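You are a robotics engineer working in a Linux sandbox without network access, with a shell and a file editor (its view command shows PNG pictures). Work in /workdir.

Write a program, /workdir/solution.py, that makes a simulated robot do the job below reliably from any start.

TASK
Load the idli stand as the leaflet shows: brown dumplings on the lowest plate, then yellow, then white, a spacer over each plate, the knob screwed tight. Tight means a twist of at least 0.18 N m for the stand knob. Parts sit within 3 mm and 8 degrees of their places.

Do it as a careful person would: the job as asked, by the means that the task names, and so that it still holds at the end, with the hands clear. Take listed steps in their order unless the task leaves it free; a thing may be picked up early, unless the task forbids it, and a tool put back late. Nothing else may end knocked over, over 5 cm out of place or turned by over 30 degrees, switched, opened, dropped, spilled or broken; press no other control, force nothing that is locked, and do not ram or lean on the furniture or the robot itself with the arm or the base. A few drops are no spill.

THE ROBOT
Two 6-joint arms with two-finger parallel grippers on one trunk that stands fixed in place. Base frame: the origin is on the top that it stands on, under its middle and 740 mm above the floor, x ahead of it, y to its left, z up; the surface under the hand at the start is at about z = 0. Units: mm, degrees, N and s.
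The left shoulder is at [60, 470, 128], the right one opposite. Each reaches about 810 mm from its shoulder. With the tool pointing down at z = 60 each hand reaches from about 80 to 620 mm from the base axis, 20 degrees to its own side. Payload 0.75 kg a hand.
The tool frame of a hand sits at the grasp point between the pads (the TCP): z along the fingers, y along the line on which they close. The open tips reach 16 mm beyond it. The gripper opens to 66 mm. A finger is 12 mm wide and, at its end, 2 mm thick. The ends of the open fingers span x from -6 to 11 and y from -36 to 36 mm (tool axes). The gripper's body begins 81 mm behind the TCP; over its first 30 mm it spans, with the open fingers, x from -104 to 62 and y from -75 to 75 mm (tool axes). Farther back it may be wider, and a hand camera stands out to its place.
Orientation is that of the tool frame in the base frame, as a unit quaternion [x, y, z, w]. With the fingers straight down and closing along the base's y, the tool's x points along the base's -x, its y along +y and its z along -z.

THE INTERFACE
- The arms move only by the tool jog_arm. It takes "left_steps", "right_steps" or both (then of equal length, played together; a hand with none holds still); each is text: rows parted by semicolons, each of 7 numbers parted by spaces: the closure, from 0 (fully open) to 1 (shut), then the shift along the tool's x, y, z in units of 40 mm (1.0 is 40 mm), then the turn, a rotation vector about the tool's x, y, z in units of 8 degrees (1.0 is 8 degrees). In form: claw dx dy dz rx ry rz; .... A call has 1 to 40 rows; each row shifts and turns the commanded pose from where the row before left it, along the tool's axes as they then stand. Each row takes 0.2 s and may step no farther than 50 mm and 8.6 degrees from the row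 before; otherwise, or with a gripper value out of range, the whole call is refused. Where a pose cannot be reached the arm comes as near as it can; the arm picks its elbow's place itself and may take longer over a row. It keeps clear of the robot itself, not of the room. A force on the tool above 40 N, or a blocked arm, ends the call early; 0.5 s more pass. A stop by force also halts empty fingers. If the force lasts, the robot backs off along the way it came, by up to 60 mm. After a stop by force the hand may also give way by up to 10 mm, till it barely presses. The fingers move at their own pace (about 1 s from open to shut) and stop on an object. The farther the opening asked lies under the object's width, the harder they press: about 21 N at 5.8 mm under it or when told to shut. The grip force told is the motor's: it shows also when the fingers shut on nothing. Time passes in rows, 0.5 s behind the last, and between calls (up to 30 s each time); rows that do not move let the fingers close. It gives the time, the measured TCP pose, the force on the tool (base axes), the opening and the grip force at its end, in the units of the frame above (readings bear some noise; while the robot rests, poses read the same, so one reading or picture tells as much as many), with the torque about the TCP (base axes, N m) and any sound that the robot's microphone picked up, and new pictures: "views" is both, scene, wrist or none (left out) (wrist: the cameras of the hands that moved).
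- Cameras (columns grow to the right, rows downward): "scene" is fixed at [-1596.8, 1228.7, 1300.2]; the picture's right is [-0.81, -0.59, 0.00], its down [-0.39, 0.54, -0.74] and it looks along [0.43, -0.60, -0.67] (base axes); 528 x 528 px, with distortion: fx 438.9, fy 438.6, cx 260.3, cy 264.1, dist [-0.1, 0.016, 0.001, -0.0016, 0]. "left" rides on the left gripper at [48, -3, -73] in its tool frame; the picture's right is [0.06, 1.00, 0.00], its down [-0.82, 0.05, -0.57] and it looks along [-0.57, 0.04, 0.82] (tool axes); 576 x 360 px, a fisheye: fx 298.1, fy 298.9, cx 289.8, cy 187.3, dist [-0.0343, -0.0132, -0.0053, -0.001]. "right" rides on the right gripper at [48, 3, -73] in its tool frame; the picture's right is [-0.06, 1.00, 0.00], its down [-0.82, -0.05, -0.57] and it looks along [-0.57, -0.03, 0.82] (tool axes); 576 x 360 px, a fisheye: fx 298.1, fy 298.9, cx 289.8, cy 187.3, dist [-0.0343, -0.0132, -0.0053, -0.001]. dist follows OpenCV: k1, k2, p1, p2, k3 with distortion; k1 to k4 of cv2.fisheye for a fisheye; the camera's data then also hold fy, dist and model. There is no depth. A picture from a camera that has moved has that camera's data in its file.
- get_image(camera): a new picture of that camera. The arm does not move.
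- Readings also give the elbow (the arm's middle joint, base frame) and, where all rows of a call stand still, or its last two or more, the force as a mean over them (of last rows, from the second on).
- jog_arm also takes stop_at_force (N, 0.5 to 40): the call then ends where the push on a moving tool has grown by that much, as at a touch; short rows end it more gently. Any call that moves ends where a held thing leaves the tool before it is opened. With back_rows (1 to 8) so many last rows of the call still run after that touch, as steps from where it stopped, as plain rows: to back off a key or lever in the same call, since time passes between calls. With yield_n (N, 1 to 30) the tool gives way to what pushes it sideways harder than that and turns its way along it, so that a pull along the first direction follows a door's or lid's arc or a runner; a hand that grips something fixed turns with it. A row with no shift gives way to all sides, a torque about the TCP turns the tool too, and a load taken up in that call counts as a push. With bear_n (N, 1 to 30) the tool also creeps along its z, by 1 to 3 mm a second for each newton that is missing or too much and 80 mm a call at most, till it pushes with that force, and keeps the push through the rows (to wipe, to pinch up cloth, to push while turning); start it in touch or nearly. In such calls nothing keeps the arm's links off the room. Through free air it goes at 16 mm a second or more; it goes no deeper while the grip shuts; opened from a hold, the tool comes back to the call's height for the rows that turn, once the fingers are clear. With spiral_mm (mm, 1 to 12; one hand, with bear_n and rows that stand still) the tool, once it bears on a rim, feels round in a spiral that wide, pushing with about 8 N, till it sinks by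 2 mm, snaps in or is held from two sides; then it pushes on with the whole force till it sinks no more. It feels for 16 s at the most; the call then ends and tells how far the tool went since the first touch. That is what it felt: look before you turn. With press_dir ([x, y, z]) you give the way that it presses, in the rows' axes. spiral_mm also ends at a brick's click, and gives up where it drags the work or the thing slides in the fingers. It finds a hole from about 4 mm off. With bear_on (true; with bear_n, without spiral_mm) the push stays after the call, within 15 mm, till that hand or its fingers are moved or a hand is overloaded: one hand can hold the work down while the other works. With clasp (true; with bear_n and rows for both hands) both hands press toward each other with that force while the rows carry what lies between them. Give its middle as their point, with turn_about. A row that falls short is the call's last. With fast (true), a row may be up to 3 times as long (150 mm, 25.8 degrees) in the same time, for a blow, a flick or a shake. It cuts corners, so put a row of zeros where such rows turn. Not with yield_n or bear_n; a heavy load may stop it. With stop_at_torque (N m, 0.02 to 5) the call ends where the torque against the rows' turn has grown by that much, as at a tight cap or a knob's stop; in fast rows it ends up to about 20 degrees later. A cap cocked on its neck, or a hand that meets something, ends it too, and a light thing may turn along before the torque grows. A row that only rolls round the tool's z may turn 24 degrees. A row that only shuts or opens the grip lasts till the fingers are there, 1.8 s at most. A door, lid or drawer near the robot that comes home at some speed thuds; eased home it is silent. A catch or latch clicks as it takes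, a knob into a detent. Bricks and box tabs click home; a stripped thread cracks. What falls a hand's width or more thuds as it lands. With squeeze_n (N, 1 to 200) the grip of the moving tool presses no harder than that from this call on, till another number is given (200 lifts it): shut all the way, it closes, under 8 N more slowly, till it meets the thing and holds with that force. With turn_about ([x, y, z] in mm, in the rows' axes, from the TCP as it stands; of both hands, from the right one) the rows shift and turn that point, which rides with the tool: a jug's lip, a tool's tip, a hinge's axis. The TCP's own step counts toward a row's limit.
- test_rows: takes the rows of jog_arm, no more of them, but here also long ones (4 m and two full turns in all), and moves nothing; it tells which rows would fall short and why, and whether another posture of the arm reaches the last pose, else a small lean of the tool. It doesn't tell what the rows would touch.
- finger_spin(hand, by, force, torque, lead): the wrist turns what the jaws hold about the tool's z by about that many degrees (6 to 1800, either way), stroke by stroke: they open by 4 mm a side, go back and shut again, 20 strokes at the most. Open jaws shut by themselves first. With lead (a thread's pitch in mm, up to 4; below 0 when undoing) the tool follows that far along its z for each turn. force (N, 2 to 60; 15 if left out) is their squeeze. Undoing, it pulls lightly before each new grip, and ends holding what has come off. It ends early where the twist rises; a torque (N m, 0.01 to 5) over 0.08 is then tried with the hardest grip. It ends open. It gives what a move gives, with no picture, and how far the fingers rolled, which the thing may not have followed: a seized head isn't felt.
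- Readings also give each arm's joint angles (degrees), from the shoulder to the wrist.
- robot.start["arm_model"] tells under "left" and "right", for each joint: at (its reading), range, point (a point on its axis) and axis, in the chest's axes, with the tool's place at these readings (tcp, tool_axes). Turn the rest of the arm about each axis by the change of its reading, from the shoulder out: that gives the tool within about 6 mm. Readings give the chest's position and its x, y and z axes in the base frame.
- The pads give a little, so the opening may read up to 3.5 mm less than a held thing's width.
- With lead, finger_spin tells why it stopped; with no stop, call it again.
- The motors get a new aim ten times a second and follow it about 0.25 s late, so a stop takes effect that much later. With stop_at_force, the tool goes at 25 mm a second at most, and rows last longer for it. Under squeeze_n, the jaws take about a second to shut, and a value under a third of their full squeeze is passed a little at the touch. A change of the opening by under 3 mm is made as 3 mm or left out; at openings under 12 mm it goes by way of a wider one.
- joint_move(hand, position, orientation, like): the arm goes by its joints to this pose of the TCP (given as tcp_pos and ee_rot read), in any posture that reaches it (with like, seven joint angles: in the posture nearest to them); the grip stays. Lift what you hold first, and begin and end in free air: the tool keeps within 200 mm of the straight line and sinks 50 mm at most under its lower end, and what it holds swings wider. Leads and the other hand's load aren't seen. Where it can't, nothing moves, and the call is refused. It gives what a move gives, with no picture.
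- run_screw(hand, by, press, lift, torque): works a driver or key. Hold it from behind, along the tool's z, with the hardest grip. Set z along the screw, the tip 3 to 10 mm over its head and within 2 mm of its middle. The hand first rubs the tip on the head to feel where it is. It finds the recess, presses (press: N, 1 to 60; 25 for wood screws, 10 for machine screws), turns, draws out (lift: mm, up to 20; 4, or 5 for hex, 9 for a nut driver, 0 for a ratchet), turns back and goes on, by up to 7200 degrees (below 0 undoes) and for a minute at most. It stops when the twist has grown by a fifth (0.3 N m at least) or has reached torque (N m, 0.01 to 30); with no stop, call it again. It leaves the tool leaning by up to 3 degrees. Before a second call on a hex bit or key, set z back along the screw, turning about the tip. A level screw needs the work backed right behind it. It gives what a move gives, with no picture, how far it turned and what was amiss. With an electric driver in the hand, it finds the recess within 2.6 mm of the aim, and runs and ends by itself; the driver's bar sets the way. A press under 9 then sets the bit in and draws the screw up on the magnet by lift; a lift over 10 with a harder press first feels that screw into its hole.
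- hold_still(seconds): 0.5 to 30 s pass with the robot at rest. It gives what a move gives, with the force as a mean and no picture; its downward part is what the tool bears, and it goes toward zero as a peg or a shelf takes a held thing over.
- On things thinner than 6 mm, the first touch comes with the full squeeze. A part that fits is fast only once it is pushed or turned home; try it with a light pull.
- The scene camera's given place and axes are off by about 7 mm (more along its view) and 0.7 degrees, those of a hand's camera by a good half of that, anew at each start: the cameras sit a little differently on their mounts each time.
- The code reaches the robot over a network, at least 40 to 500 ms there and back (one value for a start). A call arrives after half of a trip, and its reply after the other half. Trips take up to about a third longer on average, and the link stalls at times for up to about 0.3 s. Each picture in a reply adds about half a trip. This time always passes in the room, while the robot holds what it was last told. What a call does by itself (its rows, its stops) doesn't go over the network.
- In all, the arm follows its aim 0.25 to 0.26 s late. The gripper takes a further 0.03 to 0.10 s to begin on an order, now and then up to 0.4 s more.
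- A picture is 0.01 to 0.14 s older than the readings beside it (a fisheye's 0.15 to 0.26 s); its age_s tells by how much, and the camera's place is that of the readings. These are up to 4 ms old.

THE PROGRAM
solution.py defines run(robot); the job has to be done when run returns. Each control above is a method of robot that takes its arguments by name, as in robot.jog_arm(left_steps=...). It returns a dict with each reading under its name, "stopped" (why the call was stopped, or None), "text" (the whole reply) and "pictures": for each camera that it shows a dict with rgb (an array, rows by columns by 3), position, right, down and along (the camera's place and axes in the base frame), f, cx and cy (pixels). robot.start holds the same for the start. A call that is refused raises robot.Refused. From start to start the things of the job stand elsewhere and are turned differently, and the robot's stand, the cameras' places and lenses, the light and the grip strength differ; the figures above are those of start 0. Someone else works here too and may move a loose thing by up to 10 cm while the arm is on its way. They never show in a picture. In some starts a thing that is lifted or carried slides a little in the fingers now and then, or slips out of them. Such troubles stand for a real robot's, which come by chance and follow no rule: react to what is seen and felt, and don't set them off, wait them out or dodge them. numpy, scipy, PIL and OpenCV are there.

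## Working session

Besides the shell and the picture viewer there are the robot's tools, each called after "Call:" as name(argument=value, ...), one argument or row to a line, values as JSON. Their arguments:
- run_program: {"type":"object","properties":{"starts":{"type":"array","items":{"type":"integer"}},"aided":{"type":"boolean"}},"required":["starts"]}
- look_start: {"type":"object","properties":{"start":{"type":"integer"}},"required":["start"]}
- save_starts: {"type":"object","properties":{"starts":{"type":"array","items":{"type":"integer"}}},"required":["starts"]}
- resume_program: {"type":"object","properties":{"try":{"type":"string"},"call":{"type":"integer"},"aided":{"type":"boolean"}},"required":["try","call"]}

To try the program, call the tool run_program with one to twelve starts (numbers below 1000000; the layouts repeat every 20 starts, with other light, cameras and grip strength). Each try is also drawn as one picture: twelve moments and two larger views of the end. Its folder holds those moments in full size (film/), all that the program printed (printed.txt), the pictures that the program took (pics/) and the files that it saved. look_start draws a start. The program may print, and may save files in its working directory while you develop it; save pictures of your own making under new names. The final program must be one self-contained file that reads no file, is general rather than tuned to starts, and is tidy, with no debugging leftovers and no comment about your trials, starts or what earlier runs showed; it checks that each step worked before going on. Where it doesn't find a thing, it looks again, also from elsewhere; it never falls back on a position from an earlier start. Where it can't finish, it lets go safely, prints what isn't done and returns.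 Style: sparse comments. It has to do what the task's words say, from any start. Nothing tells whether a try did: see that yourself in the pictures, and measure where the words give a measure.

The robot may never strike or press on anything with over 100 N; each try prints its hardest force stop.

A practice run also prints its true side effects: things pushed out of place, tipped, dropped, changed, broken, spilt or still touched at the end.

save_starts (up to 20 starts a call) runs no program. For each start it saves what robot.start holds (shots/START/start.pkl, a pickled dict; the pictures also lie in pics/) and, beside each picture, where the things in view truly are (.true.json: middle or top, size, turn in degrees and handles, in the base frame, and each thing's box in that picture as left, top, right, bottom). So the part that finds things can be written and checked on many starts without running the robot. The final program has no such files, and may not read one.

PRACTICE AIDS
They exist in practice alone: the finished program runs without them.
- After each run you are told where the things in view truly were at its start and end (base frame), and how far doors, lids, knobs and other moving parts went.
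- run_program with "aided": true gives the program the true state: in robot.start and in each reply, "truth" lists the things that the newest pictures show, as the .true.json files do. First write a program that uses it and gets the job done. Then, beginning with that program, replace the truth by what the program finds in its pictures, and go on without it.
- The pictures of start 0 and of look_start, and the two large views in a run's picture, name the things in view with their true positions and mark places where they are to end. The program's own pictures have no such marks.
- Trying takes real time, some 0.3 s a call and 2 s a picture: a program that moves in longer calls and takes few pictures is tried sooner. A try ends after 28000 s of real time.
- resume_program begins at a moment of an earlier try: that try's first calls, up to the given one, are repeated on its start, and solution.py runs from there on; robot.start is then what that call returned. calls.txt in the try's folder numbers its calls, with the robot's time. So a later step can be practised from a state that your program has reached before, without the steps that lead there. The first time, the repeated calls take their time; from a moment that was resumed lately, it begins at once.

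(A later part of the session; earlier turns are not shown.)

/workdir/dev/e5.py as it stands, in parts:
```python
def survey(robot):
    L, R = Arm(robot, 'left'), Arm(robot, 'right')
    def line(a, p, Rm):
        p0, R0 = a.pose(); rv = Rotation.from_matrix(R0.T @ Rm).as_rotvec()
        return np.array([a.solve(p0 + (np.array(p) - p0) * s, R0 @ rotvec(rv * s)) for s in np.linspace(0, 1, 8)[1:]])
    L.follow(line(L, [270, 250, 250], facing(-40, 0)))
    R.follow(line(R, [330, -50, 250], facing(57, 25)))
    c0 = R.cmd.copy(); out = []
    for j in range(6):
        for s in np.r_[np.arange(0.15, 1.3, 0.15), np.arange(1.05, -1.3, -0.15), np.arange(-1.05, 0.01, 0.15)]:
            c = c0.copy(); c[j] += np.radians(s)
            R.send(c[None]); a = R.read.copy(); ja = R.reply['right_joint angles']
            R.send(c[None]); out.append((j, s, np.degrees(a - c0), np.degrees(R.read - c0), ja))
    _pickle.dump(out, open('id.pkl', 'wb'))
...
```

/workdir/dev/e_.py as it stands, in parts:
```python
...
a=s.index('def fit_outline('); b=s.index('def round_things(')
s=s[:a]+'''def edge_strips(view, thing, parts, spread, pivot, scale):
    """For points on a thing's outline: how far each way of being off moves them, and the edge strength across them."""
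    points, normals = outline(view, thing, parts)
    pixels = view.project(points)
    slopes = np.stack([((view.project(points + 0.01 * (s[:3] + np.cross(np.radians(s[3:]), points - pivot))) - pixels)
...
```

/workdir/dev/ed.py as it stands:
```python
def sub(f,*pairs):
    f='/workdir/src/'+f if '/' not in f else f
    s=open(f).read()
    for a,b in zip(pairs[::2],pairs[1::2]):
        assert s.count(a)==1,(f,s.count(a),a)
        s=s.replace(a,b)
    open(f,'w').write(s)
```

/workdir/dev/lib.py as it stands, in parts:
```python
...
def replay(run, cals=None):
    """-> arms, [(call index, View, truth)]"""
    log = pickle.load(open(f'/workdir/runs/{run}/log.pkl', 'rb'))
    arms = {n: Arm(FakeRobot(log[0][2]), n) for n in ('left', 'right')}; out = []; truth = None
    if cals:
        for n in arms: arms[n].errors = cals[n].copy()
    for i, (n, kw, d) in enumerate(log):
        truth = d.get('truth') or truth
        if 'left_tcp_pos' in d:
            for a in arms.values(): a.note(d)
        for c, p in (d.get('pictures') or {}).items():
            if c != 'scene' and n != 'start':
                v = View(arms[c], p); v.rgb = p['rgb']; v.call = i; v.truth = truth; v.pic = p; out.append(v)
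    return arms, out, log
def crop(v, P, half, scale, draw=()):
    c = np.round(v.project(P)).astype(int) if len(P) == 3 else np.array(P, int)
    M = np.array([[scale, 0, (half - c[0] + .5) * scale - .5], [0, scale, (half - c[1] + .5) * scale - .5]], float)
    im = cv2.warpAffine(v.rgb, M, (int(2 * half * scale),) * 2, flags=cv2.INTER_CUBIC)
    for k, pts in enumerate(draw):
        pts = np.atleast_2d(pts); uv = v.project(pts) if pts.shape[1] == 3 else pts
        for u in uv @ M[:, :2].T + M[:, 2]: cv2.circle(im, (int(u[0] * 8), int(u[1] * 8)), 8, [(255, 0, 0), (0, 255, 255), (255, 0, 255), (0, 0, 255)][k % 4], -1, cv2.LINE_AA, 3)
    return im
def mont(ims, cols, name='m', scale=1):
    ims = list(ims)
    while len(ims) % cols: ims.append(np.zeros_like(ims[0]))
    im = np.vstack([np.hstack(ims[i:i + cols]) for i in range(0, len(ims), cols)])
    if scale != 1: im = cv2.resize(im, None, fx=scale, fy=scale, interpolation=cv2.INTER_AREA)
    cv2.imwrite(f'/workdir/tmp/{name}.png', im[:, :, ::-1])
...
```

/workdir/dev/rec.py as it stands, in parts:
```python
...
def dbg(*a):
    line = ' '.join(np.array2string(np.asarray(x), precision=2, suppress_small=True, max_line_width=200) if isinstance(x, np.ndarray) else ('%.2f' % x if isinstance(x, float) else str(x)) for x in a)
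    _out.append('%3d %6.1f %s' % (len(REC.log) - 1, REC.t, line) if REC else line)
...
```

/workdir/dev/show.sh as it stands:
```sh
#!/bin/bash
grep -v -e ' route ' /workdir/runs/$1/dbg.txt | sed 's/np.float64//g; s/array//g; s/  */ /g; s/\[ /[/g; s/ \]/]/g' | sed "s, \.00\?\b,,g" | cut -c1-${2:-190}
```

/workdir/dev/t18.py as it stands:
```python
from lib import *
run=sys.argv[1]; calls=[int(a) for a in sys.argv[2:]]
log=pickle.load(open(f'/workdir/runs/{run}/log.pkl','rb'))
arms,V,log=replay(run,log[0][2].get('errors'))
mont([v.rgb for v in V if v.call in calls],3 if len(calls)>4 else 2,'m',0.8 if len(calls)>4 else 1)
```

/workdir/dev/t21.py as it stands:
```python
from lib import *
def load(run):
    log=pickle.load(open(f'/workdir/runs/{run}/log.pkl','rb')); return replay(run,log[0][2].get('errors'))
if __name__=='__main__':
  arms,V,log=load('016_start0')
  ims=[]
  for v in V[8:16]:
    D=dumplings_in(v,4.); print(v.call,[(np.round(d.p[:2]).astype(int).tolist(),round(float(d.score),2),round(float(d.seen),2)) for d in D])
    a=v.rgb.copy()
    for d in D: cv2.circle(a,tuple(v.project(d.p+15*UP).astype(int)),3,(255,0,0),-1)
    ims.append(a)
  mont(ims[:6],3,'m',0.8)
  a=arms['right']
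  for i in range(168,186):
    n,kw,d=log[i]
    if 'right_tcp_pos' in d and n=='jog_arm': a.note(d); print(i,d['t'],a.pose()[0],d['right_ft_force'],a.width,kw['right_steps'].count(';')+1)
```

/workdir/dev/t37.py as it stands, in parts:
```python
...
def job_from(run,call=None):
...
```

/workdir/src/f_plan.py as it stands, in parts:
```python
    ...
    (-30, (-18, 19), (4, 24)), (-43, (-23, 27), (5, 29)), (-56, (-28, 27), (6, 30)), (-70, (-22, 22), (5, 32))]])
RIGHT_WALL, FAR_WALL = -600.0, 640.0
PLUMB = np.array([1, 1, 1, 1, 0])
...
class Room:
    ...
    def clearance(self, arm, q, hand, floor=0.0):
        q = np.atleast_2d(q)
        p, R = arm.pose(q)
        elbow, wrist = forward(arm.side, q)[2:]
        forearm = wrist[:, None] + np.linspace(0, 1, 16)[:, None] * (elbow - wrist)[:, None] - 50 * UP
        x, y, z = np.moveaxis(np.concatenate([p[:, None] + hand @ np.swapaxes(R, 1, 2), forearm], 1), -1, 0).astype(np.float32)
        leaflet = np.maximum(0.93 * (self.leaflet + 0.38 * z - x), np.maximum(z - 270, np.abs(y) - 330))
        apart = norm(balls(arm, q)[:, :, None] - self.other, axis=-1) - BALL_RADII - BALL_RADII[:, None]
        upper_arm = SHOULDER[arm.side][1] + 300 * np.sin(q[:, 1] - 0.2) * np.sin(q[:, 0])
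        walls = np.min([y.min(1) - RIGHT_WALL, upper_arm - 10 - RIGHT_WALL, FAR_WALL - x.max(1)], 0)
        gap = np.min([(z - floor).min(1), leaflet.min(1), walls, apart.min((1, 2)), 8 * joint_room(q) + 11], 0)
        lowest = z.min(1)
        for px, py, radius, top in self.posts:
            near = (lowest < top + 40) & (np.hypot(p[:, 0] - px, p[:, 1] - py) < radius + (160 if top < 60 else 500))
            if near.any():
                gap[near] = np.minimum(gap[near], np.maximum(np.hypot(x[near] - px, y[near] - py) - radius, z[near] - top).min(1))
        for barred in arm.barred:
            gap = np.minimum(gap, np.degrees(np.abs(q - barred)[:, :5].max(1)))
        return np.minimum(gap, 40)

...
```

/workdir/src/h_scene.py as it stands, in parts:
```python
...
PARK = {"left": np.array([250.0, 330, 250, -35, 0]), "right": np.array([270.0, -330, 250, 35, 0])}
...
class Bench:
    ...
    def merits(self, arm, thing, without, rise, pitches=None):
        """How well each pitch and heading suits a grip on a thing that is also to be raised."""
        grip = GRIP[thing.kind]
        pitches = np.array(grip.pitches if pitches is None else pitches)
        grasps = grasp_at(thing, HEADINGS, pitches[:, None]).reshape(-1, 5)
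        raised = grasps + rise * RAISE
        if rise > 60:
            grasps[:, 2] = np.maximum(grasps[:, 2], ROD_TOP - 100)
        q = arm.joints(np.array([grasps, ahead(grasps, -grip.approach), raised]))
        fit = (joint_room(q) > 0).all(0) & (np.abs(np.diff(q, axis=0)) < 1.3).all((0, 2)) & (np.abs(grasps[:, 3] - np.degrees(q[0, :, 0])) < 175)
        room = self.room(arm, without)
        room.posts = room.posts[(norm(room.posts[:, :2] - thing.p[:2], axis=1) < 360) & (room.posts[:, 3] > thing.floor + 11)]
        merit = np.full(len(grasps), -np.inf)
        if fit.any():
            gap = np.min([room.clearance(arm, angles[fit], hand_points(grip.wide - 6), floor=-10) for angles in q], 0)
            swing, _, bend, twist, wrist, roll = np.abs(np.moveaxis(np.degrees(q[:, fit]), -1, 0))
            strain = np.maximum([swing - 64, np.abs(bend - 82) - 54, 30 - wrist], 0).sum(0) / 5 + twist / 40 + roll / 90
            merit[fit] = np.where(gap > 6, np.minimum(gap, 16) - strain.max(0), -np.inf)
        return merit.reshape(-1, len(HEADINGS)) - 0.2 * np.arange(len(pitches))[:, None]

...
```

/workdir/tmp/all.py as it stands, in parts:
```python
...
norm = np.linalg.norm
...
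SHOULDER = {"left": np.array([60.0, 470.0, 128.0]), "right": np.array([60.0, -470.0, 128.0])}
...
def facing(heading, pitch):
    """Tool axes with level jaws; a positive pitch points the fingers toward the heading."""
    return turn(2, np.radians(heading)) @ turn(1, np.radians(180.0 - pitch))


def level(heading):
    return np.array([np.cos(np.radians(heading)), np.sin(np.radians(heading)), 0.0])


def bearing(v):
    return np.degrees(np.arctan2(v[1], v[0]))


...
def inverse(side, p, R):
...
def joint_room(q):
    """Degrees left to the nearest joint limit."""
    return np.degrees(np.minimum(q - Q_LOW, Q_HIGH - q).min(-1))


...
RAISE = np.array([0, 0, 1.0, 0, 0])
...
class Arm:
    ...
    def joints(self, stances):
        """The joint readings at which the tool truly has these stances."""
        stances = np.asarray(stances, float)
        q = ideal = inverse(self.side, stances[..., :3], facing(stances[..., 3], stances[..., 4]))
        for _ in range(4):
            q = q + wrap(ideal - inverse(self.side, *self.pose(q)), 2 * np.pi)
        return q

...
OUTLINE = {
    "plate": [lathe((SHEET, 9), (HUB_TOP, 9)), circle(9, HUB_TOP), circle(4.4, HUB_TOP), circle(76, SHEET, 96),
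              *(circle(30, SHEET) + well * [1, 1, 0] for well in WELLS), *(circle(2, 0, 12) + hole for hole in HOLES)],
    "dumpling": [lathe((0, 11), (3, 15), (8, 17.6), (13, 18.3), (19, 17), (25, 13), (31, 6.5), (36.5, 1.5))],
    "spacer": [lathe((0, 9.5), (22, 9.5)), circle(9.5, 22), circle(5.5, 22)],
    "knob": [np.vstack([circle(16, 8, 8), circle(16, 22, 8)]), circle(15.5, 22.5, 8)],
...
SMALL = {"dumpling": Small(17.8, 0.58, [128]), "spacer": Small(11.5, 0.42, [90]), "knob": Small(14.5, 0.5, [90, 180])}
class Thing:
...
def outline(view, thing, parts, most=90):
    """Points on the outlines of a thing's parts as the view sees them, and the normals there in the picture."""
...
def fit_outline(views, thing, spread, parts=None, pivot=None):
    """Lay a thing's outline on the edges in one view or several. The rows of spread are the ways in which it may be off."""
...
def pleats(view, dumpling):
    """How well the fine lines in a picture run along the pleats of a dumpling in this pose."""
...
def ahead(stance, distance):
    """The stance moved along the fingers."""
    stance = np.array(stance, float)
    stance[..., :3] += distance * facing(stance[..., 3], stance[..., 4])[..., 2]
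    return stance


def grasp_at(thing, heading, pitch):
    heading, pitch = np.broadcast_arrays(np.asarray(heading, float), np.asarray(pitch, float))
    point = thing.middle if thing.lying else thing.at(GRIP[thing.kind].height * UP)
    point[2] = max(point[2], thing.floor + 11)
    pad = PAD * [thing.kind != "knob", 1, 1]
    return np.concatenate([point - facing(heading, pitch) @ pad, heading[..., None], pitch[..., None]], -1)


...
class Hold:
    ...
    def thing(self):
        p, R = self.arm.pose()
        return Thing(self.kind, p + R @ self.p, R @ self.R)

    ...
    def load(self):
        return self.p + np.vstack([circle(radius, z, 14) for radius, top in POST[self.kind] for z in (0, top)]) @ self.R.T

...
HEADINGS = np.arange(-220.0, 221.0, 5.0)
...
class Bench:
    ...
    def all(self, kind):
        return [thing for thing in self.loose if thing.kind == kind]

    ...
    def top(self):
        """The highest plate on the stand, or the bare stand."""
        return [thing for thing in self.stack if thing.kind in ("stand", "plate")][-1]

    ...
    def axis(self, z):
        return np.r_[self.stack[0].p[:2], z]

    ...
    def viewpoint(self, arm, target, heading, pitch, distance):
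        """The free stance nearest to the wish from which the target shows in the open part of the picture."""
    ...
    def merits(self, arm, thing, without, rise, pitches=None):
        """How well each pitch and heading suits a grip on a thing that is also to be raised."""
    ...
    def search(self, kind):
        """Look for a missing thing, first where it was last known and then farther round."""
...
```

```bash
cd /workdir/dev; ./show.sh 032_start106 170 | grep -n -B12 -A12 -m1 SETBACK; echo; ./show.sh 032_start113 170 | grep -B4 -A3 -m1 SETBACK; echo;  grep -B3 -A1 -e HALT ../runs/032_start110/dbg.txt | grep -v SETB | cut -c1-120 | head -40
```

```text
203-437 576.0 sight left plate [0.71 0.01 0.] 0.58 1.00 150.57 12 -0.14 T(-0.8 0.3 0.0 y-1 t0)
204-437 576.0 choose right dumpling 13.52 13.95 65.00 80.00 22
205-442 582.3 refind dumpling [-0.61 -0.7 0.] 0.76 1.00 T(0.7 0.6 0.3 t0)
206-444 585.0 settled 1
207-445 587.5 shut 32.00 [-0.95 0.2 0.5]
208-448 590.0 inhand dumpling [-0.73 0.2 -1.28] [0. -0. 0.] 0.60 0.60 T(1.2 1.5 -1.2 t0)
209-453 597.6 inhand dumpling [-0.04 0.39 0.18] [-0. -0. 0.] 0.63 0.63 T(1.7 1.5 -0.2 t0)
210-453 597.6 sight right plate [-0.3 0.2 0.] 0.58 0.51 150.42 8 0.31 T(0.3 0.1 0.0 y-0 t0)
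211-457 602.0 settled 3
212-457 602.0 leave dumpling [-0.55 -0.23 0.2] miss [-0.49 -0.26 -0.] T(1.0 1.3 -0.8 t2)
213-461 605.9 sight right plate [0.03 -0.03 0.] 0.62 0.70 148.19 8 -0.42 T(0.3 0.6 0.0 y-0 t3)
214-461 605.9 refind dumpling [1.03 4.37 0.] 0.39 1.00 T(0.0 -4.0 0.7 t3)
215:461 605.9 SETBACK the dumpling is not in its well 
216-464 610.4 SNAP 464 12
217-474 624.0 examine dumpling [293.55 10.48 120.57] 3 [294.22 11.93 120.97] 120.97 0.00 -0.79 0.60 [5.59 0. -0.04] T(0.2 -0.4 0.3 t3)
218-474 624.0 SNAP 474 12
219-477 627.9 sight right plate [0.39 0.17 0.] 0.70 0.97 148.28 11 -1.47 T(-0.2 0.4 0.0 y-0 t3)
220-479 629.1 sight left plate [0.27 -0.66 0.] 0.62 1.00 148.22 None None T(-0.4 1.1 0.0 y-0 t3)
221-479 629.1 choose right dumpling -inf -inf -220.00 -220.00 0
222-479 629.1 SETBACK the right hand has no good grip on the dumpling 
223-481 632.5 SNAP 481 12
224-484 634.7 sight right plate [-0.34 -0.2 0.] 0.66 0.98 148.25 12 -1.74 T(0.2 0.6 0.0 y-0 t3)
225-486 636.0 sight left plate [0.39 0.21 0.] 0.59 1.00 148.17 6 2.19 T(-0.1 0.6 0.0 y-0 t3)
226-486 636.0 choose right dumpling -inf -inf -220.00 -220.00 0
227-486 636.0 SETBACK the right hand has no good grip on the dumpling 

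591 806.4 inspect [-0.83 0.64 0.] 0.51 1.00 white off -2.1 -1.1 z 142 tilt 0
591 806.4 inspect [0.59 0.88 0.] 0.69 1.00 white off 1.0 0.3 z 141 tilt 0
591 806.4 inspect [0.18 0.36 0.] 0.87 1.00 white off 0.1 -0.1 z 142 tilt 0
591 806.4 choose right knob -inf -inf -220.00 -220.00 0
591 806.4 SETBACK the right hand has no good grip on the knob 
593 810.1 SNAP 593 16
596 812.4 sight right plate [0.04 -0.11 0.] 0.82 0.99 -120.65 12 0.41 T(-0.3 0.2 0.0 y-0 t0)
598 813.8 sight left plate [1.93 -0.69 0.] 0.64 1.00 -120.55 12 1.38 T(-2.3 0.9 0.0 y-1 t0)

327  494.7 SNAP 327 9
327  494.7 choose right dumpling 13.98 14.36 55.00 45.00 10
327  494.7 route right 2 [ 207.26 -339.35   93.34   55.     10.  ]
328  499.9 HALT stopped in row 18 (right hand): the arm was blocked (upper arm on something outside); the commanded pose
330  502.7 draw short 10 [ 2.48  2.54  4.57  6.91  8.16  6.13  4.4   2.96  1.78  0.84  0.13 -0.36 -0.66 -0.75 -0.67]
331  504.0 HALT stopped in row 4 (right hand): the arm was blocked (upper arm on something outside); the commanded pose 
334  508.2 HALT stopped in row 4 (right hand): the arm was blocked (upper arm on something outside); the commanded pose 
337  512.5 HALT stopped in row 4 (right hand): the arm was blocked (upper arm on something outside); the commanded pose 
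340  516.8 HALT stopped in row 5 (right hand): the arm was blocked (upper arm on something outside); the commanded pose 
343  521.4 HALT stopped in row 5 (right hand): the arm was blocked (upper arm on something outside); the commanded pose 
346  525.9 HALT stopped in row 6 (right hand): the arm was blocked (upper arm on something outside); the commanded pose 
```

```bash
cd /workdir/dev; cat t41.py; python3 t41.py 032_start110 326 352 right | cut -c1-170; python3 t18.py 032_start106 453 461 466 470 474 477
```

```text
from t21 import *
run,a,b=sys.argv[1],int(sys.argv[2]),int(sys.argv[3]); side=sys.argv[4] if len(sys.argv)>4 else 'right'
arms,V,log=load(run); arm=arms[side]
for i in range(a,b+1):
    n,kw,d=log[i]
    if side+'_tcp_pos' in d:
        arm.note(d); p,R=arm.pose()
        print(i,n[:4],d['t'],kw.get(side+'_steps','').count(';')+(side+'_steps' in kw),p.round(1),np.degrees(arm.q).round(),d[side+'_ft_force'],d[side+'_moment'],arm.width,[l for l in d['text'].split('\n') if any(w in l for w in ('sound','heard','leant','thud','micro'))])
326 hold 494.7 0 [337.  -88.8 158.7] [ 51.  34.  61.   6.  85. -84.] [-0.1, -0.3, -3.3] [0.02, -0.04, 0.03] 46.7 []
328 jog_ 499.9 18 [ 203.3 -336.9   84.2] [ 40. -18. 135.   1.  55. -15.] [6.9, 6.3, -4.4] [0.07, -0.01, -0.04] 46.7 ['the right upper arm leant on something, up to 47 N']
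329 hold 501.1 0 [ 202.9 -336.6   83.7] [ 41. -18. 135.   1.  55. -15.] [-0.5, 0.3, 0.3] [0.01, -0.04, -0.04] 46.7 ['the right upper arm leant on something, up to 21 N']
330 hold 502.7 0 [ 202.9 -336.6   83.7] [ 41. -18. 135.   1.  55. -15.] [-1.0, 1.5, -0.2] [0.04, -0.06, -0.07] 46.7 []
331 jog_ 504.0 9 [ 204.9 -339.8   91. ] [ 41. -18. 134.  -0.  58. -13.] [2.4, 0.9, 1.0] [-0.01, 0.07, 0.07] 46.7 ['the right upper arm leant on something, up to 47 N']
332 hold 505.2 0 [ 206.3 -340.9   89.5] [ 41. -18. 134.  -1.  58. -12.] [3.0, 0.7, 1.9] [-0.04, 0.07, 0.05] 46.7 ['the right upper arm leant on something, up to 10 N']
333 hold 506.8 0 [ 206.1 -341.    89.2] [ 41. -18. 134.  -1.  58. -12.] [2.7, -0.5, 1.5] [-0.05, 0.05, 0.02] 46.7 ['the right upper arm leant on something, up to 6 N']
334 jog_ 508.2 11 [ 205.7 -342.4  101.4] [ 40. -18. 131.  -1.  62. -12.] [2.1, 0.3, 2.3] [-0.01, 0.05, 0.06] 46.7 ['the right upper arm leant on something, up to 51 N']
335 hold 509.4 0 [ 205.8 -342.5  100.8] [ 41. -18. 131.  -1.  62. -12.] [1.9, 1.0, 2.2] [0.04, 0.02, 0.02] 46.7 []
336 hold 511.0 0 [ 205.7 -342.9  100.7] [ 41. -18. 131.  -1.  62. -12.] [1.9, 1.2, 0.9] [0.06, -0.02, 0.01] 46.7 []
337 jog_ 512.5 10 [ 203.9 -344.6  116.1] [ 40. -18. 128.  -1.  68. -11.] [5.5, 5.1, -1.2] [-0.02, 0.08, 0.01] 46.7 ['the right upper arm leant on something, up to 47 N']
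338 hold 513.6 0 [ 205.9 -345.6  113. ] [ 40. -18. 129.  -2.  67. -11.] [1.7, 0.9, 0.5] [0.02, 0.0, 0.08] 46.7 ['the right upper arm leant on something, up to 23 N']
339 hold 515.3 0 [ 205.7 -345.7  112.9] [ 41. -18. 129.  -2.  67. -11.] [2.8, 1.0, 0.0] [0.03, 0.02, 0.08] 46.7 []
340 jog_ 516.8 9 [ 202.8 -346.5  137.1] [ 40. -18. 124.  -2.  75. -10.] [5.9, 7.0, -3.2] [0.0, 0.03, -0.04] 46.7 ['the right upper arm leant on something, up to 47 N']
341 hold 517.9 0 [ 201.  -347.9  134.8] [ 40. -18. 124.  -2.  75. -10.] [-1.0, -1.9, -2.6] [0.06, -0.01, -0.02] 46.7 ['the right upper arm leant on something, up to 32 N'
342 hold 519.6 0 [ 201.2 -347.7  135.1] [ 40. -18. 124.  -2.  75. -10.] [0.0, -0.7, -3.2] [0.06, -0.05, 0.01] 46.7 []
343 jog_ 521.4 8 [ 203.1 -348.5  163.6] [ 40. -18. 119.  -2.  82.  -9.] [2.2, 1.5, -1.9] [0.05, -0.03, -0.01] 46.7 ['the right upper arm leant on something, up to 48 N']
344 hold 522.5 0 [ 203.3 -348.7  163.6] [ 40. -18. 119.  -2.  82.  -9.] [-0.3, -0.2, -1.1] [0.05, -0.01, 0.05] 46.7 ['the right upper arm leant on something, up to 18 N']
345 hold 524.2 0 [ 203.3 -348.7  163.6] [ 40. -18. 119.  -2.  82.  -9.] [0.2, -0.4, -1.5] [0.04, -0.01, 0.03] 46.7 []
346 jog_ 525.9 6 [ 209.  -351.6  195. ] [ 40. -18. 113.  -4.  89.  -7.] [1.0, 1.0, 2.2] [-0.01, 0.05, 0.01] 46.7 ['the right upper arm leant on something, up to 46 N']
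347 hold 527.0 0 [ 209.  -351.5  194.3] [ 40. -18. 113.  -4.  89.  -7.] [2.1, 0.2, 3.0] [-0.02, 0.06, 0.05] 46.7 []
348 hold 528.7 0 [ 208.9 -351.6  194. ] [ 40. -18. 113.  -4.  88.  -7.] [0.5, -0.9, 1.8] [-0.01, 0.09, 0.01] 46.7 []
349 jog_ 530.1 4 [ 207.9 -352.9  215.4] [ 40. -18. 109.  -4.  93.  -7.] [2.5, 0.7, -3.3] [0.04, 0.0, 0.03] 46.7 ['the right upper arm leant on something, up to 16 N']
350 hold 531.8 0 [ 208.  -352.9  215.8] [ 40. -18. 109.  -4.  93.  -7.] [3.7, 1.4, -3.5] [0.05, -0.04, 0.02] 46.7 ['the right upper arm leant on something, up to 21 N']
351 jog_ 534.6 8 [ 298.7 -350.9  218.5] [ 29.  -4.  97.  -5.  90. -19.] [-4.8, -2.6, -2.8] [0.03, -0.05, -0.03] 46.7 ['the right upper arm leant on something, up to 21 N'
352 jog_ 543.3 40 [ 229.9 -334.6   94.2] [  30.   -2.  121.    7.   72. -137.] [0.1, -0.5, 2.4] [-0.03, 0.0, -0.07] 46.7 []
```

View /workdir/runs/032_start110/film.png

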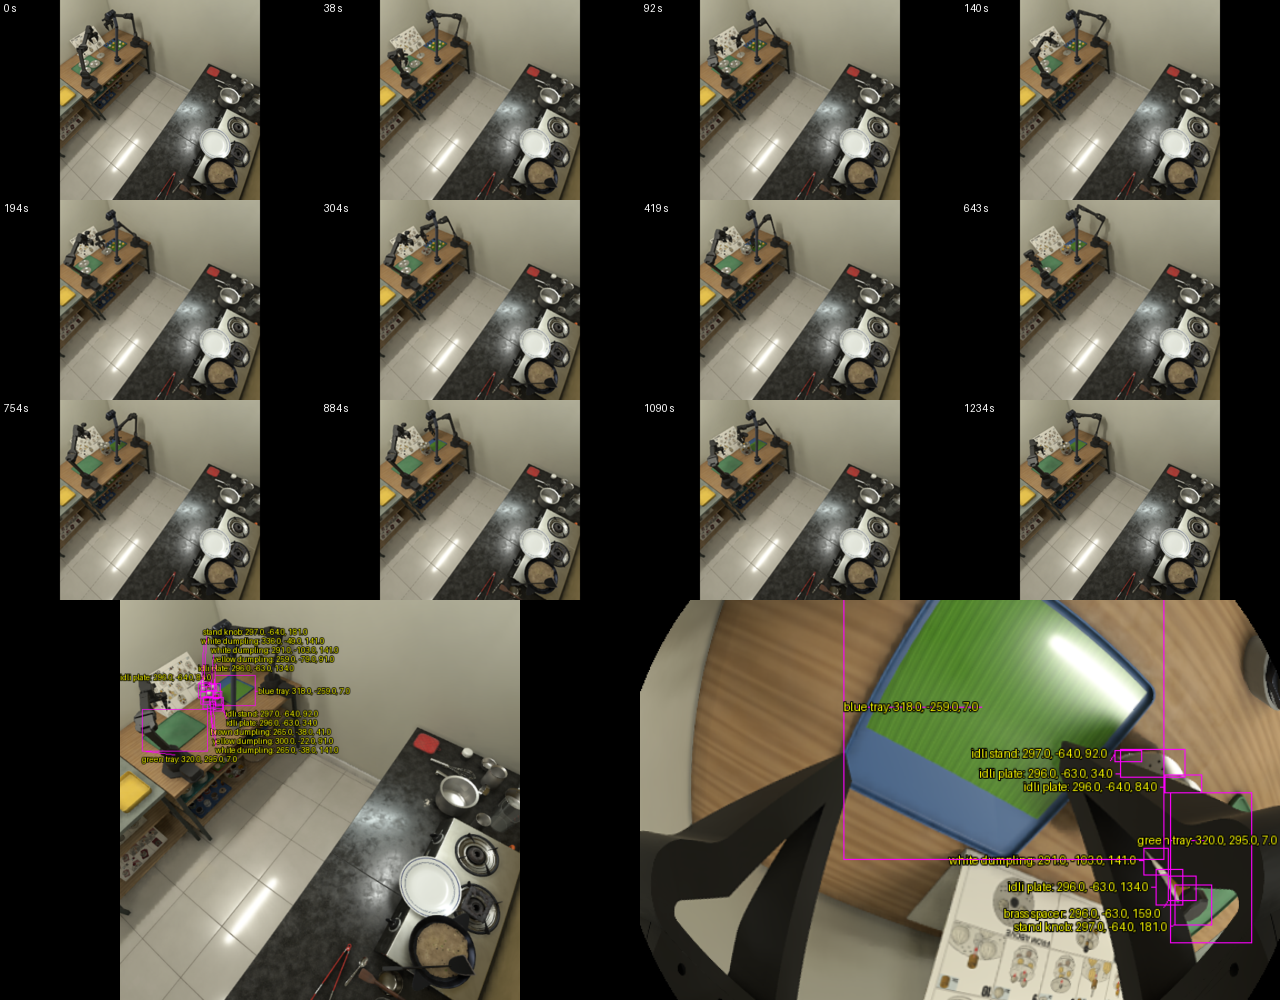

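```bash
cd /workdir/dev; cat > t45.py <<'P'
from lib import *
import re
for r in sorted(glob.glob('/workdir/runs/0[123]*')):
    f=r+'/log.pkl'
    if not os.path.exists(f) or int(os.path.basename(r)[:3])<int(sys.argv[1]): continue
    log=pickle.load(open(f,'rb'))
    free=[];hit=[]; other=set()
    for n,kw,d in log:
        if 'right_joint angles' not in d: continue
        p=np.array(d['right_tcp_pos']);R=Rotation.from_quat(d['right_ee_rot']).as_matrix()
        q=inverse('right',p,R)
        u=-470+300*np.sin(q[1]-0.2)*np.sin(q[0])
        t=d.get('text','')
        L=[l for l in t.split('\n') if 'leant' in l or 'arm on' in l]
        if any('right upper arm leant' in l for l in L): hit.append((u,*np.degrees(q[:3])))
        else: free.append((u,*np.degrees(q[:3])))
        other|={re.sub(r'\d+','',l)[:60] for l in L if 'right upper arm leant' not in l and 'upper arm on' not in l}
    free=np.array(free); 
    print(os.path.basename(r),'free',free[free[:,0].argmin()].round(),'hit',np.array(sorted(hit))[:2].round().tolist() if hit else '',other or '')
    del log
P
python3 t45.py 28
```

```text
028_start100 free [-593.   58.  -17.  110.] hit  
028_start101 free [-580.   52.  -16.  109.] hit  {'the right forearm leant on something, up to  N'}
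028_start102 free [-575.   61.  -12.  102.] hit  
028_start103 free [-574.   62.  -12.  101.] hit  
028_start105 free [-583.   61.  -14.  102.] hit  
028_start107 free [-597.   58.  -19.  111.] hit  
028_start108 free [-583.   55.  -16.  105.] hit  
028_start112 free [-587.   60.  -15.  108.] hit  
029_start108 free [-541.   37.  -12.   98.] hit  
030_start100 free [-628.   60.  -26.  101.] hit [[-628.0, 60.0, -26.0, 101.0], [-628.0, 60.0, -26.0, 101.0]] 
030_start101 free [-623.   51.  -29.  101.] hit  
030_start102 free [-585.   62.  -14.   97.] hit [[-585.0, 62.0, -14.0, 97.0], [-585.0, 62.0, -14.0, 97.0]] 
030_start105 free [-584.   62.  -14.   97.] hit [[-584.0, 62.0, -14.0, 97.0], [-584.0, 62.0, -14.0, 98.0]] 
030_start107 free [-642.   59.  -31.  102.] hit  
030_start108 free [-628.   56.  -28.  101.] hit  
031_start100 free [-571.   34.  -25.  138.] hit  
031_start101 free [-569.   51.  -14.   69.] hit  
031_start102 free [-565.   72.   -8.  131.] hit  
031_start104 free [-565.   72.   -8.  107.] hit [[-569.0, 47.0, -15.0, 133.0], [-569.0, 46.0, -16.0, 133.0]] 
031_start105 free [-573.   60.  -12.   68.] hit  
031_start112 free [-570.   60.  -11.   67.] hit  
032_start103 free [-565.   62.   -9.   66.] hit  
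032_start106 free [-573.   46.  -17.  133.] hit [[-573.0, 46.0, -17.0, 133.0]] 
032_start109 free [-577.   37.  -25.  137.] hit  
032_start110 free [-566.   40.  -18.  124.] hit [[-566.0, 40.0, -18.0, 109.0], [-566.0, 40.0, -18.0, 109.0]] 
032_start111 free [-567.   46.  -15.  132.] hit [[-567.0, 46.0, -15.0, 132.0], [-567.0, 46.0, -15.0, 132.0]] 
032_start113 free [-574.   52.  -15.  132.] hit [[-574.0, 52.0, -15.0, 131.0], [-574.0, 52.0, -15.0, 132.0]] 
```

View /workdir/tmp/m.png

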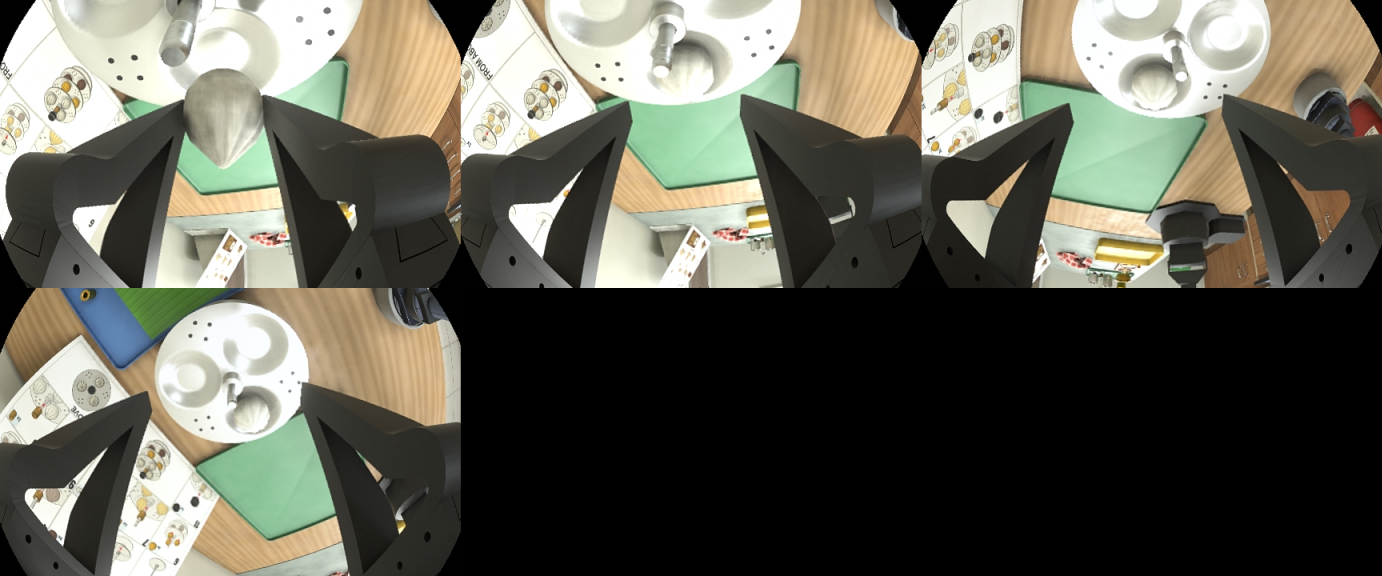

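```bash
cd /workdir/dev; cat > t46.py <<'P'
from t37 import *
arms,V,log=load('032_start106')
job,_=job_from('032_start106',474)
ims=[]
d=[t for t in job.loose if t.kind=='dumpling' and t.p[2]>100][0]
for v in V:
    if v.call in (461,467,470,471,474,477) and v.arm.side=='right':
        pts=outline(v,d,OUTLINE['dumpling'])[0]
        ims.append(crop(v,d.middle,60,3.5,[pts[::3]]))
        f=fit_outline(v,d,[2,2,0,0,0,0]); print(v.call,f.p-d.p,f.score,fit_outline(v,d,[.3,.3,0,0,0,0]).score,pleats(v,d))
mont(ims,3)
job,_=job_from('032_start113',593)
k=job.all('knob')[0]; arm=job.right
print(k.p,job.axis(0),[ (t.kind,t.p.round()) for t in job.loose], job.leaflet)
job.left.q=job.left.joints(job.viewpoint(job.left,job.top.p,0,22,480))
print(job.merits(arm,k,[k],45).max(), job.merits(arm,Thing('knob',job.axis(170)),[k,job.stack[0]],30).max())
g=grasp_at(Thing('knob',job.axis(170)),HEADINGS,0*HEADINGS)
for gg in (g,ahead(g,-40),g+30*RAISE):
    q=arm.joints(gg); print(np.degrees(q[44:60:3]).round(), joint_room(q).max())
P
python3 t46.py
```

```text
461 [0.42 3.54 0.  ] 0.39113970630949657 0.2988464713733307 0.23170086994370526
471 [0. 0. 0.] 0.6943136076265698 0.694292644880723 0.3110994542289377
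474 [-0.17 -1.03  0.  ] 0.5398736463347831 0.537508528535659 0.4200400475729074
477 [ 0. -0.  0.] 0.6254094146711872 0.6254097609294412 0.45622566116609353
[ 416.89 -296.58    4.  ] [292.31 -11.2    0.  ] [('knob', array([ 417., -297.,    4.]))] 464.46132751368106
15.270462826939658 -inf
[[ 63.  46.  34.  -0. 100.  63.]
 [ 63.  46.  34.  -0. 100.  48.]
 [ 63.  46.  34.  -0. 100.  33.]
 [ 63.  46.  34.  -0. 100.  18.]
 [ 63.  46.  34.  -0. 100.   3.]
 [ 63.  46.  34.  -0. 100. -12.]] 10.74897537174127
[[ 63.  51.  17.  -0. 112.  63.]
 [ 63.  51.  17.  -0. 112.  48.]
 [ 63.  51.  17.  -0. 112.  33.]
 [ 63.  51.  17.  -0. 112.  18.]
 [ 63.  51.  17.  -0. 112.   3.]
 [ 63.  51.  17.  -0. 112. -12.]] -0.47896322580203704
[[ 63.  49.  22.  -0. 109.  63.]
 [ 63.  49.  22.  -0. 109.  48.]
 [ 63.  49.  22.  -0. 109.  33.]
 [ 63.  49.  22.  -0. 109.  18.]
 [ 63.  49.  22.  -0. 109.   3.]
 [ 63.  49.  22.  -0. 109. -12.]] 5.345351182510459
```

View /workdir/tmp/m.png

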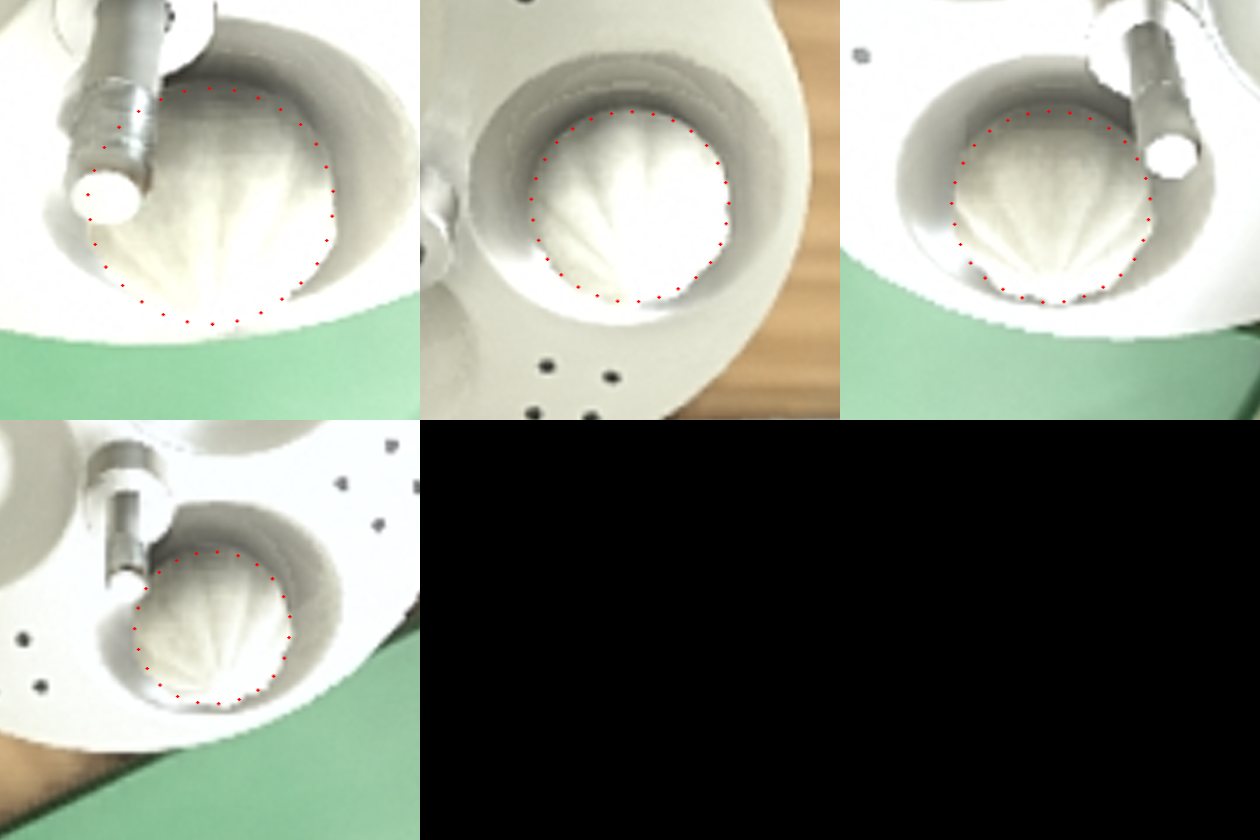

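```bash
cd /workdir/dev; python3 - <<'P'
from ed import sub
sub('f_plan.py',
'''        upper_arm = SHOULDER[arm.side][1] + 300 * np.sin(q[:, 1] - 0.2) * np.sin(q[:, 0])
        walls = np.min([y.min(1) - RIGHT_WALL, upper_arm - 10 - RIGHT_WALL, FAR_WALL - x.max(1)], 0)
''','''        upper_arm = SHOULDER[arm.side][1] + (300 * np.sin(q[:, 1] - 0.2) - 20) * np.sin(q[:, 0]) - 45 * np.cos(q[:, 0])
        walls = np.min([y.min(1) - RIGHT_WALL, 2 * (upper_arm - RIGHT_WALL), FAR_WALL - x.max(1)], 0)
''','RIGHT_WALL, FAR_WALL = -600.0, 640.0','RIGHT_WALL, FAR_WALL = -595.0, 640.0')
sub('h_scene.py','room.posts[:, 3] > thing.floor + 11)','room.posts[:, 3] > thing.floor + (15 if thing.kind in SMALL else 11))')
P
cat > t47.py <<'P'
from t37 import *
job,calls=job_from('032_start113')
job,_=job_from('032_start113',calls[0])
loose=list(job.loose); stand=job.stack[0]
L,R=job.left,job.right
def park(a): a.q=a.goal=a.joints(PARK[a.side])
def by(a):
    try: a.q=a.goal=a.joints(job.viewpoint(a,job.top.p,0,22,480)); return 1
    except Trouble: park(a); return 0
for x in (230,245,260,275,290):
  for y in (-40,-11,15):
    stand.p[:]=x,y,0; job.stack=[stand]; job.loose=[]; park(L); park(R); ok=by(L)
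    angles=np.arange(0,360,15)
    wells=[job.axis(20+50*s+2)+41*level(a+60*(1-s)) for s in (0,1) for a in angles]
    worst=np.reshape([job.merits(R,Thing('dumpling',w),[],35).max() for w in wells],(6,-1)).min(0)
    sp=job.merits(R,Thing('spacer',job.axis(48)),[stand],152).max()
    kn=job.merits(R,Thing('knob',job.axis(170)),[stand],30).max()
    park(L); ok2=by(R)
    m=job.merits(L,Thing('plate',job.axis(20)),[stand],180).max(0); span=(m>5).sum()*5
    job.stack=[stand,Thing('plate',job.axis(120))]
    R.q=R.joints(np.r_[job.axis(189),bearing(job.axis(0)-SHOULDER['right'])-55,0])
    pr=[]
    for land in (65,80,95):
        st=np.r_[job.axis(132)+48*level(land)-facing(land-180,68)@[8,0,16],land-180,68]
        pr.append(min(joint_room(L.joints(s)) for s in (st,ahead(st,-90)+25*RAISE,st-30*RAISE)))
    print(x,y,'D %d'%norm((stand.p-SHOULDER['right'])[:2]),'by',ok,ok2,'wells',worst.round(),'spacer %.0f knob %.0f plate %.0f span %d'%(sp,kn,m.max(),span),'press',np.round(pr))
P
python3 t47.py
```

```text
230 -40 D 462 by 1 1 wells [5. 5. 5. 6. 6. 7. 5. 5.] spacer 15 knob 15 plate 14 span 90 press [27. 22. 12.]
230 -11 D 489 by 1 1 wells [-inf   5.   3.   3.   3. -inf -inf -inf] spacer 15 knob 15 plate 14 span 105 press [30. 25. 14.]
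230 15 D 513 by 1 1 wells [-inf   3.   3.   3. -inf -inf -inf -inf] spacer 15 knob -inf plate 14 span 120 press [33. 24. 12.]
245 -40 D 468 by 1 1 wells [ 5.  7.  7.  6.  8. 10.  6.  5.] spacer 15 knob 15 plate 14 span 90 press [29. 24. 13.]
245 -11 D 494 by 1 1 wells [5. 7. 6. 6. 6. 6. 5. 5.] spacer 15 knob 15 plate 14 span 105 press [32. 27. 15.]
245 15 D 519 by 1 1 wells [  5.   5.   5. -inf -inf -inf   3.   3.] spacer 15 knob -inf plate 14 span 120 press [35. 27. 14.]
260 -40 D 474 by 1 1 wells [6. 7. 9. 9. 9. 9. 9. 6.] spacer 16 knob 16 plate 14 span 100 press [30. 26. 14.]
260 -11 D 500 by 1 1 wells [6. 6. 7. 7. 6. 6. 6. 5.] spacer 16 knob 15 plate 15 span 110 press [33. 29. 17.]
260 15 D 524 by 1 1 wells [  4.   4.   5. -inf -inf -inf   3.   3.] spacer 15 knob -inf plate 14 span 120 press [36. 30. 16.]
275 -40 D 480 by 1 1 wells [ 7.  8.  9.  9.  9.  8. 10.  7.] spacer 16 knob 16 plate 15 span 100 press [32. 28. 15.]
275 -11 D 506 by 1 1 wells [7. 7. 7. 6. 5. 5. 6. 7.] spacer 16 knob 15 plate 15 span 115 press [35. 31. 18.]
275 15 D 530 by 1 1 wells [-inf -inf -inf -inf -inf -inf   3. -inf] spacer 16 knob -inf plate 14 span 125 press [36. 32. 18.]
290 -40 D 487 by 1 1 wells [ 8.  8.  9.  8.  8.  9. 10.  9.] spacer 16 knob 16 plate 15 span 100 press [33. 29. 16.]
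290 -11 D 513 by 1 1 wells [  7.   7.   7.   4. -inf -inf   5.   6.] spacer 16 knob 13 plate 15 span 115 press [36. 32. 19.]
290 15 D 536 by 1 1 wells [-inf -inf -inf -inf -inf -inf   2. -inf] spacer 16 knob -inf plate 15 span 130 press [35. 34. 20.]
```

```bash
cd /workdir/dev; cat > t48.py <<'P'
import glob,re,numpy as np
rows=[]
for f in sorted(glob.glob('/workdir/runs/03[0-9]*/dbg.txt')):
    L=open(f).read().split('\n')
    for a,b in zip(L,L[1:]):
        if ' refind dumpling' in a:
            m=re.search(r'\] ([\d.]+) ([\d.]+) T\((\S+) (\S+) (\S+)',a)
            if m: rows.append((b.split()[3] if 'RESULT' in b else 'tray',float(m[1]),np.hypot(float(m[3]),float(m[4]))))
for k in ('tray','brown','yellow','white'):
    A=np.array([r[1:] for r in rows if r[0]==k]); print(k,len(A))
    for lo,hi in ((0,.45),(.45,.52),(.52,.58),(.58,.65),(.65,.75),(.75,2)):
        B=A[(A[:,0]>=lo)&(A[:,0]<hi),1]
        if len(B): print('  ',lo,len(B),B.mean().round(1),B.max().round(1))
P
python3 t48.py; grep -h " place " ../runs/03[12]*/dbg.txt | cut -c1-100
```

```text
tray 145
   0 2 36.2 68.5
   0.58 4 0.5 0.8
   0.65 4 0.3 0.7
   0.75 135 0.4 1.4
brown 62
   0.58 24 0.6 1.3
   0.65 38 0.6 1.1
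yellow 72
   0.65 8 0.9 1.5
   0.75 64 0.7 1.3
white 85
   0.52 2 2.4 2.8
   0.58 8 0.8 1.1
   0.65 32 0.6 1.0
   0.75 43 0.5 1.3
 56   85.5 place [299.9 -38.6   0. ] [296. -64.   0.] 469.61 80.00
 55   89.7 place [355.55 -77.28   0.  ] [344. -96.   0.] 469.61 104.00
 54   92.8 place [353.77  29.31   0.  ] [288. -28.   0.] 497.34 68.00
 57   98.5 place [317.69 -11.67   0.  ] [288. -32.   0.] 493.79 68.00
 56   97.3 place [324.36 -16.98   0.  ] [284. -48.   0.] 477.77 68.00
 55   81.8 place [361.77 -38.49   0.  ] [296. -64.   0.] 469.61 80.00
 54   75.8 place [395.84  -2.46   0.  ] [288. -28.   0.] 497.34 68.00
 54   75.0 place [304.57  34.49   0.  ] [288. -28.   0.] 497.34 68.00
 57   81.1 place [315.19 -23.64   0.  ] [296. -64.   0.] 469.61 81.58
 54   81.6 place [326.51  40.31   0.  ] [292. -60.   0.] 471.09 68.00
 55   82.9 place [305.28  39.1    0.  ] [284. -36.   0.] 488.40 68.00
 54   77.6 place [315.11  34.24   0.  ] [288. -12.   0.] 511.61 68.00
```

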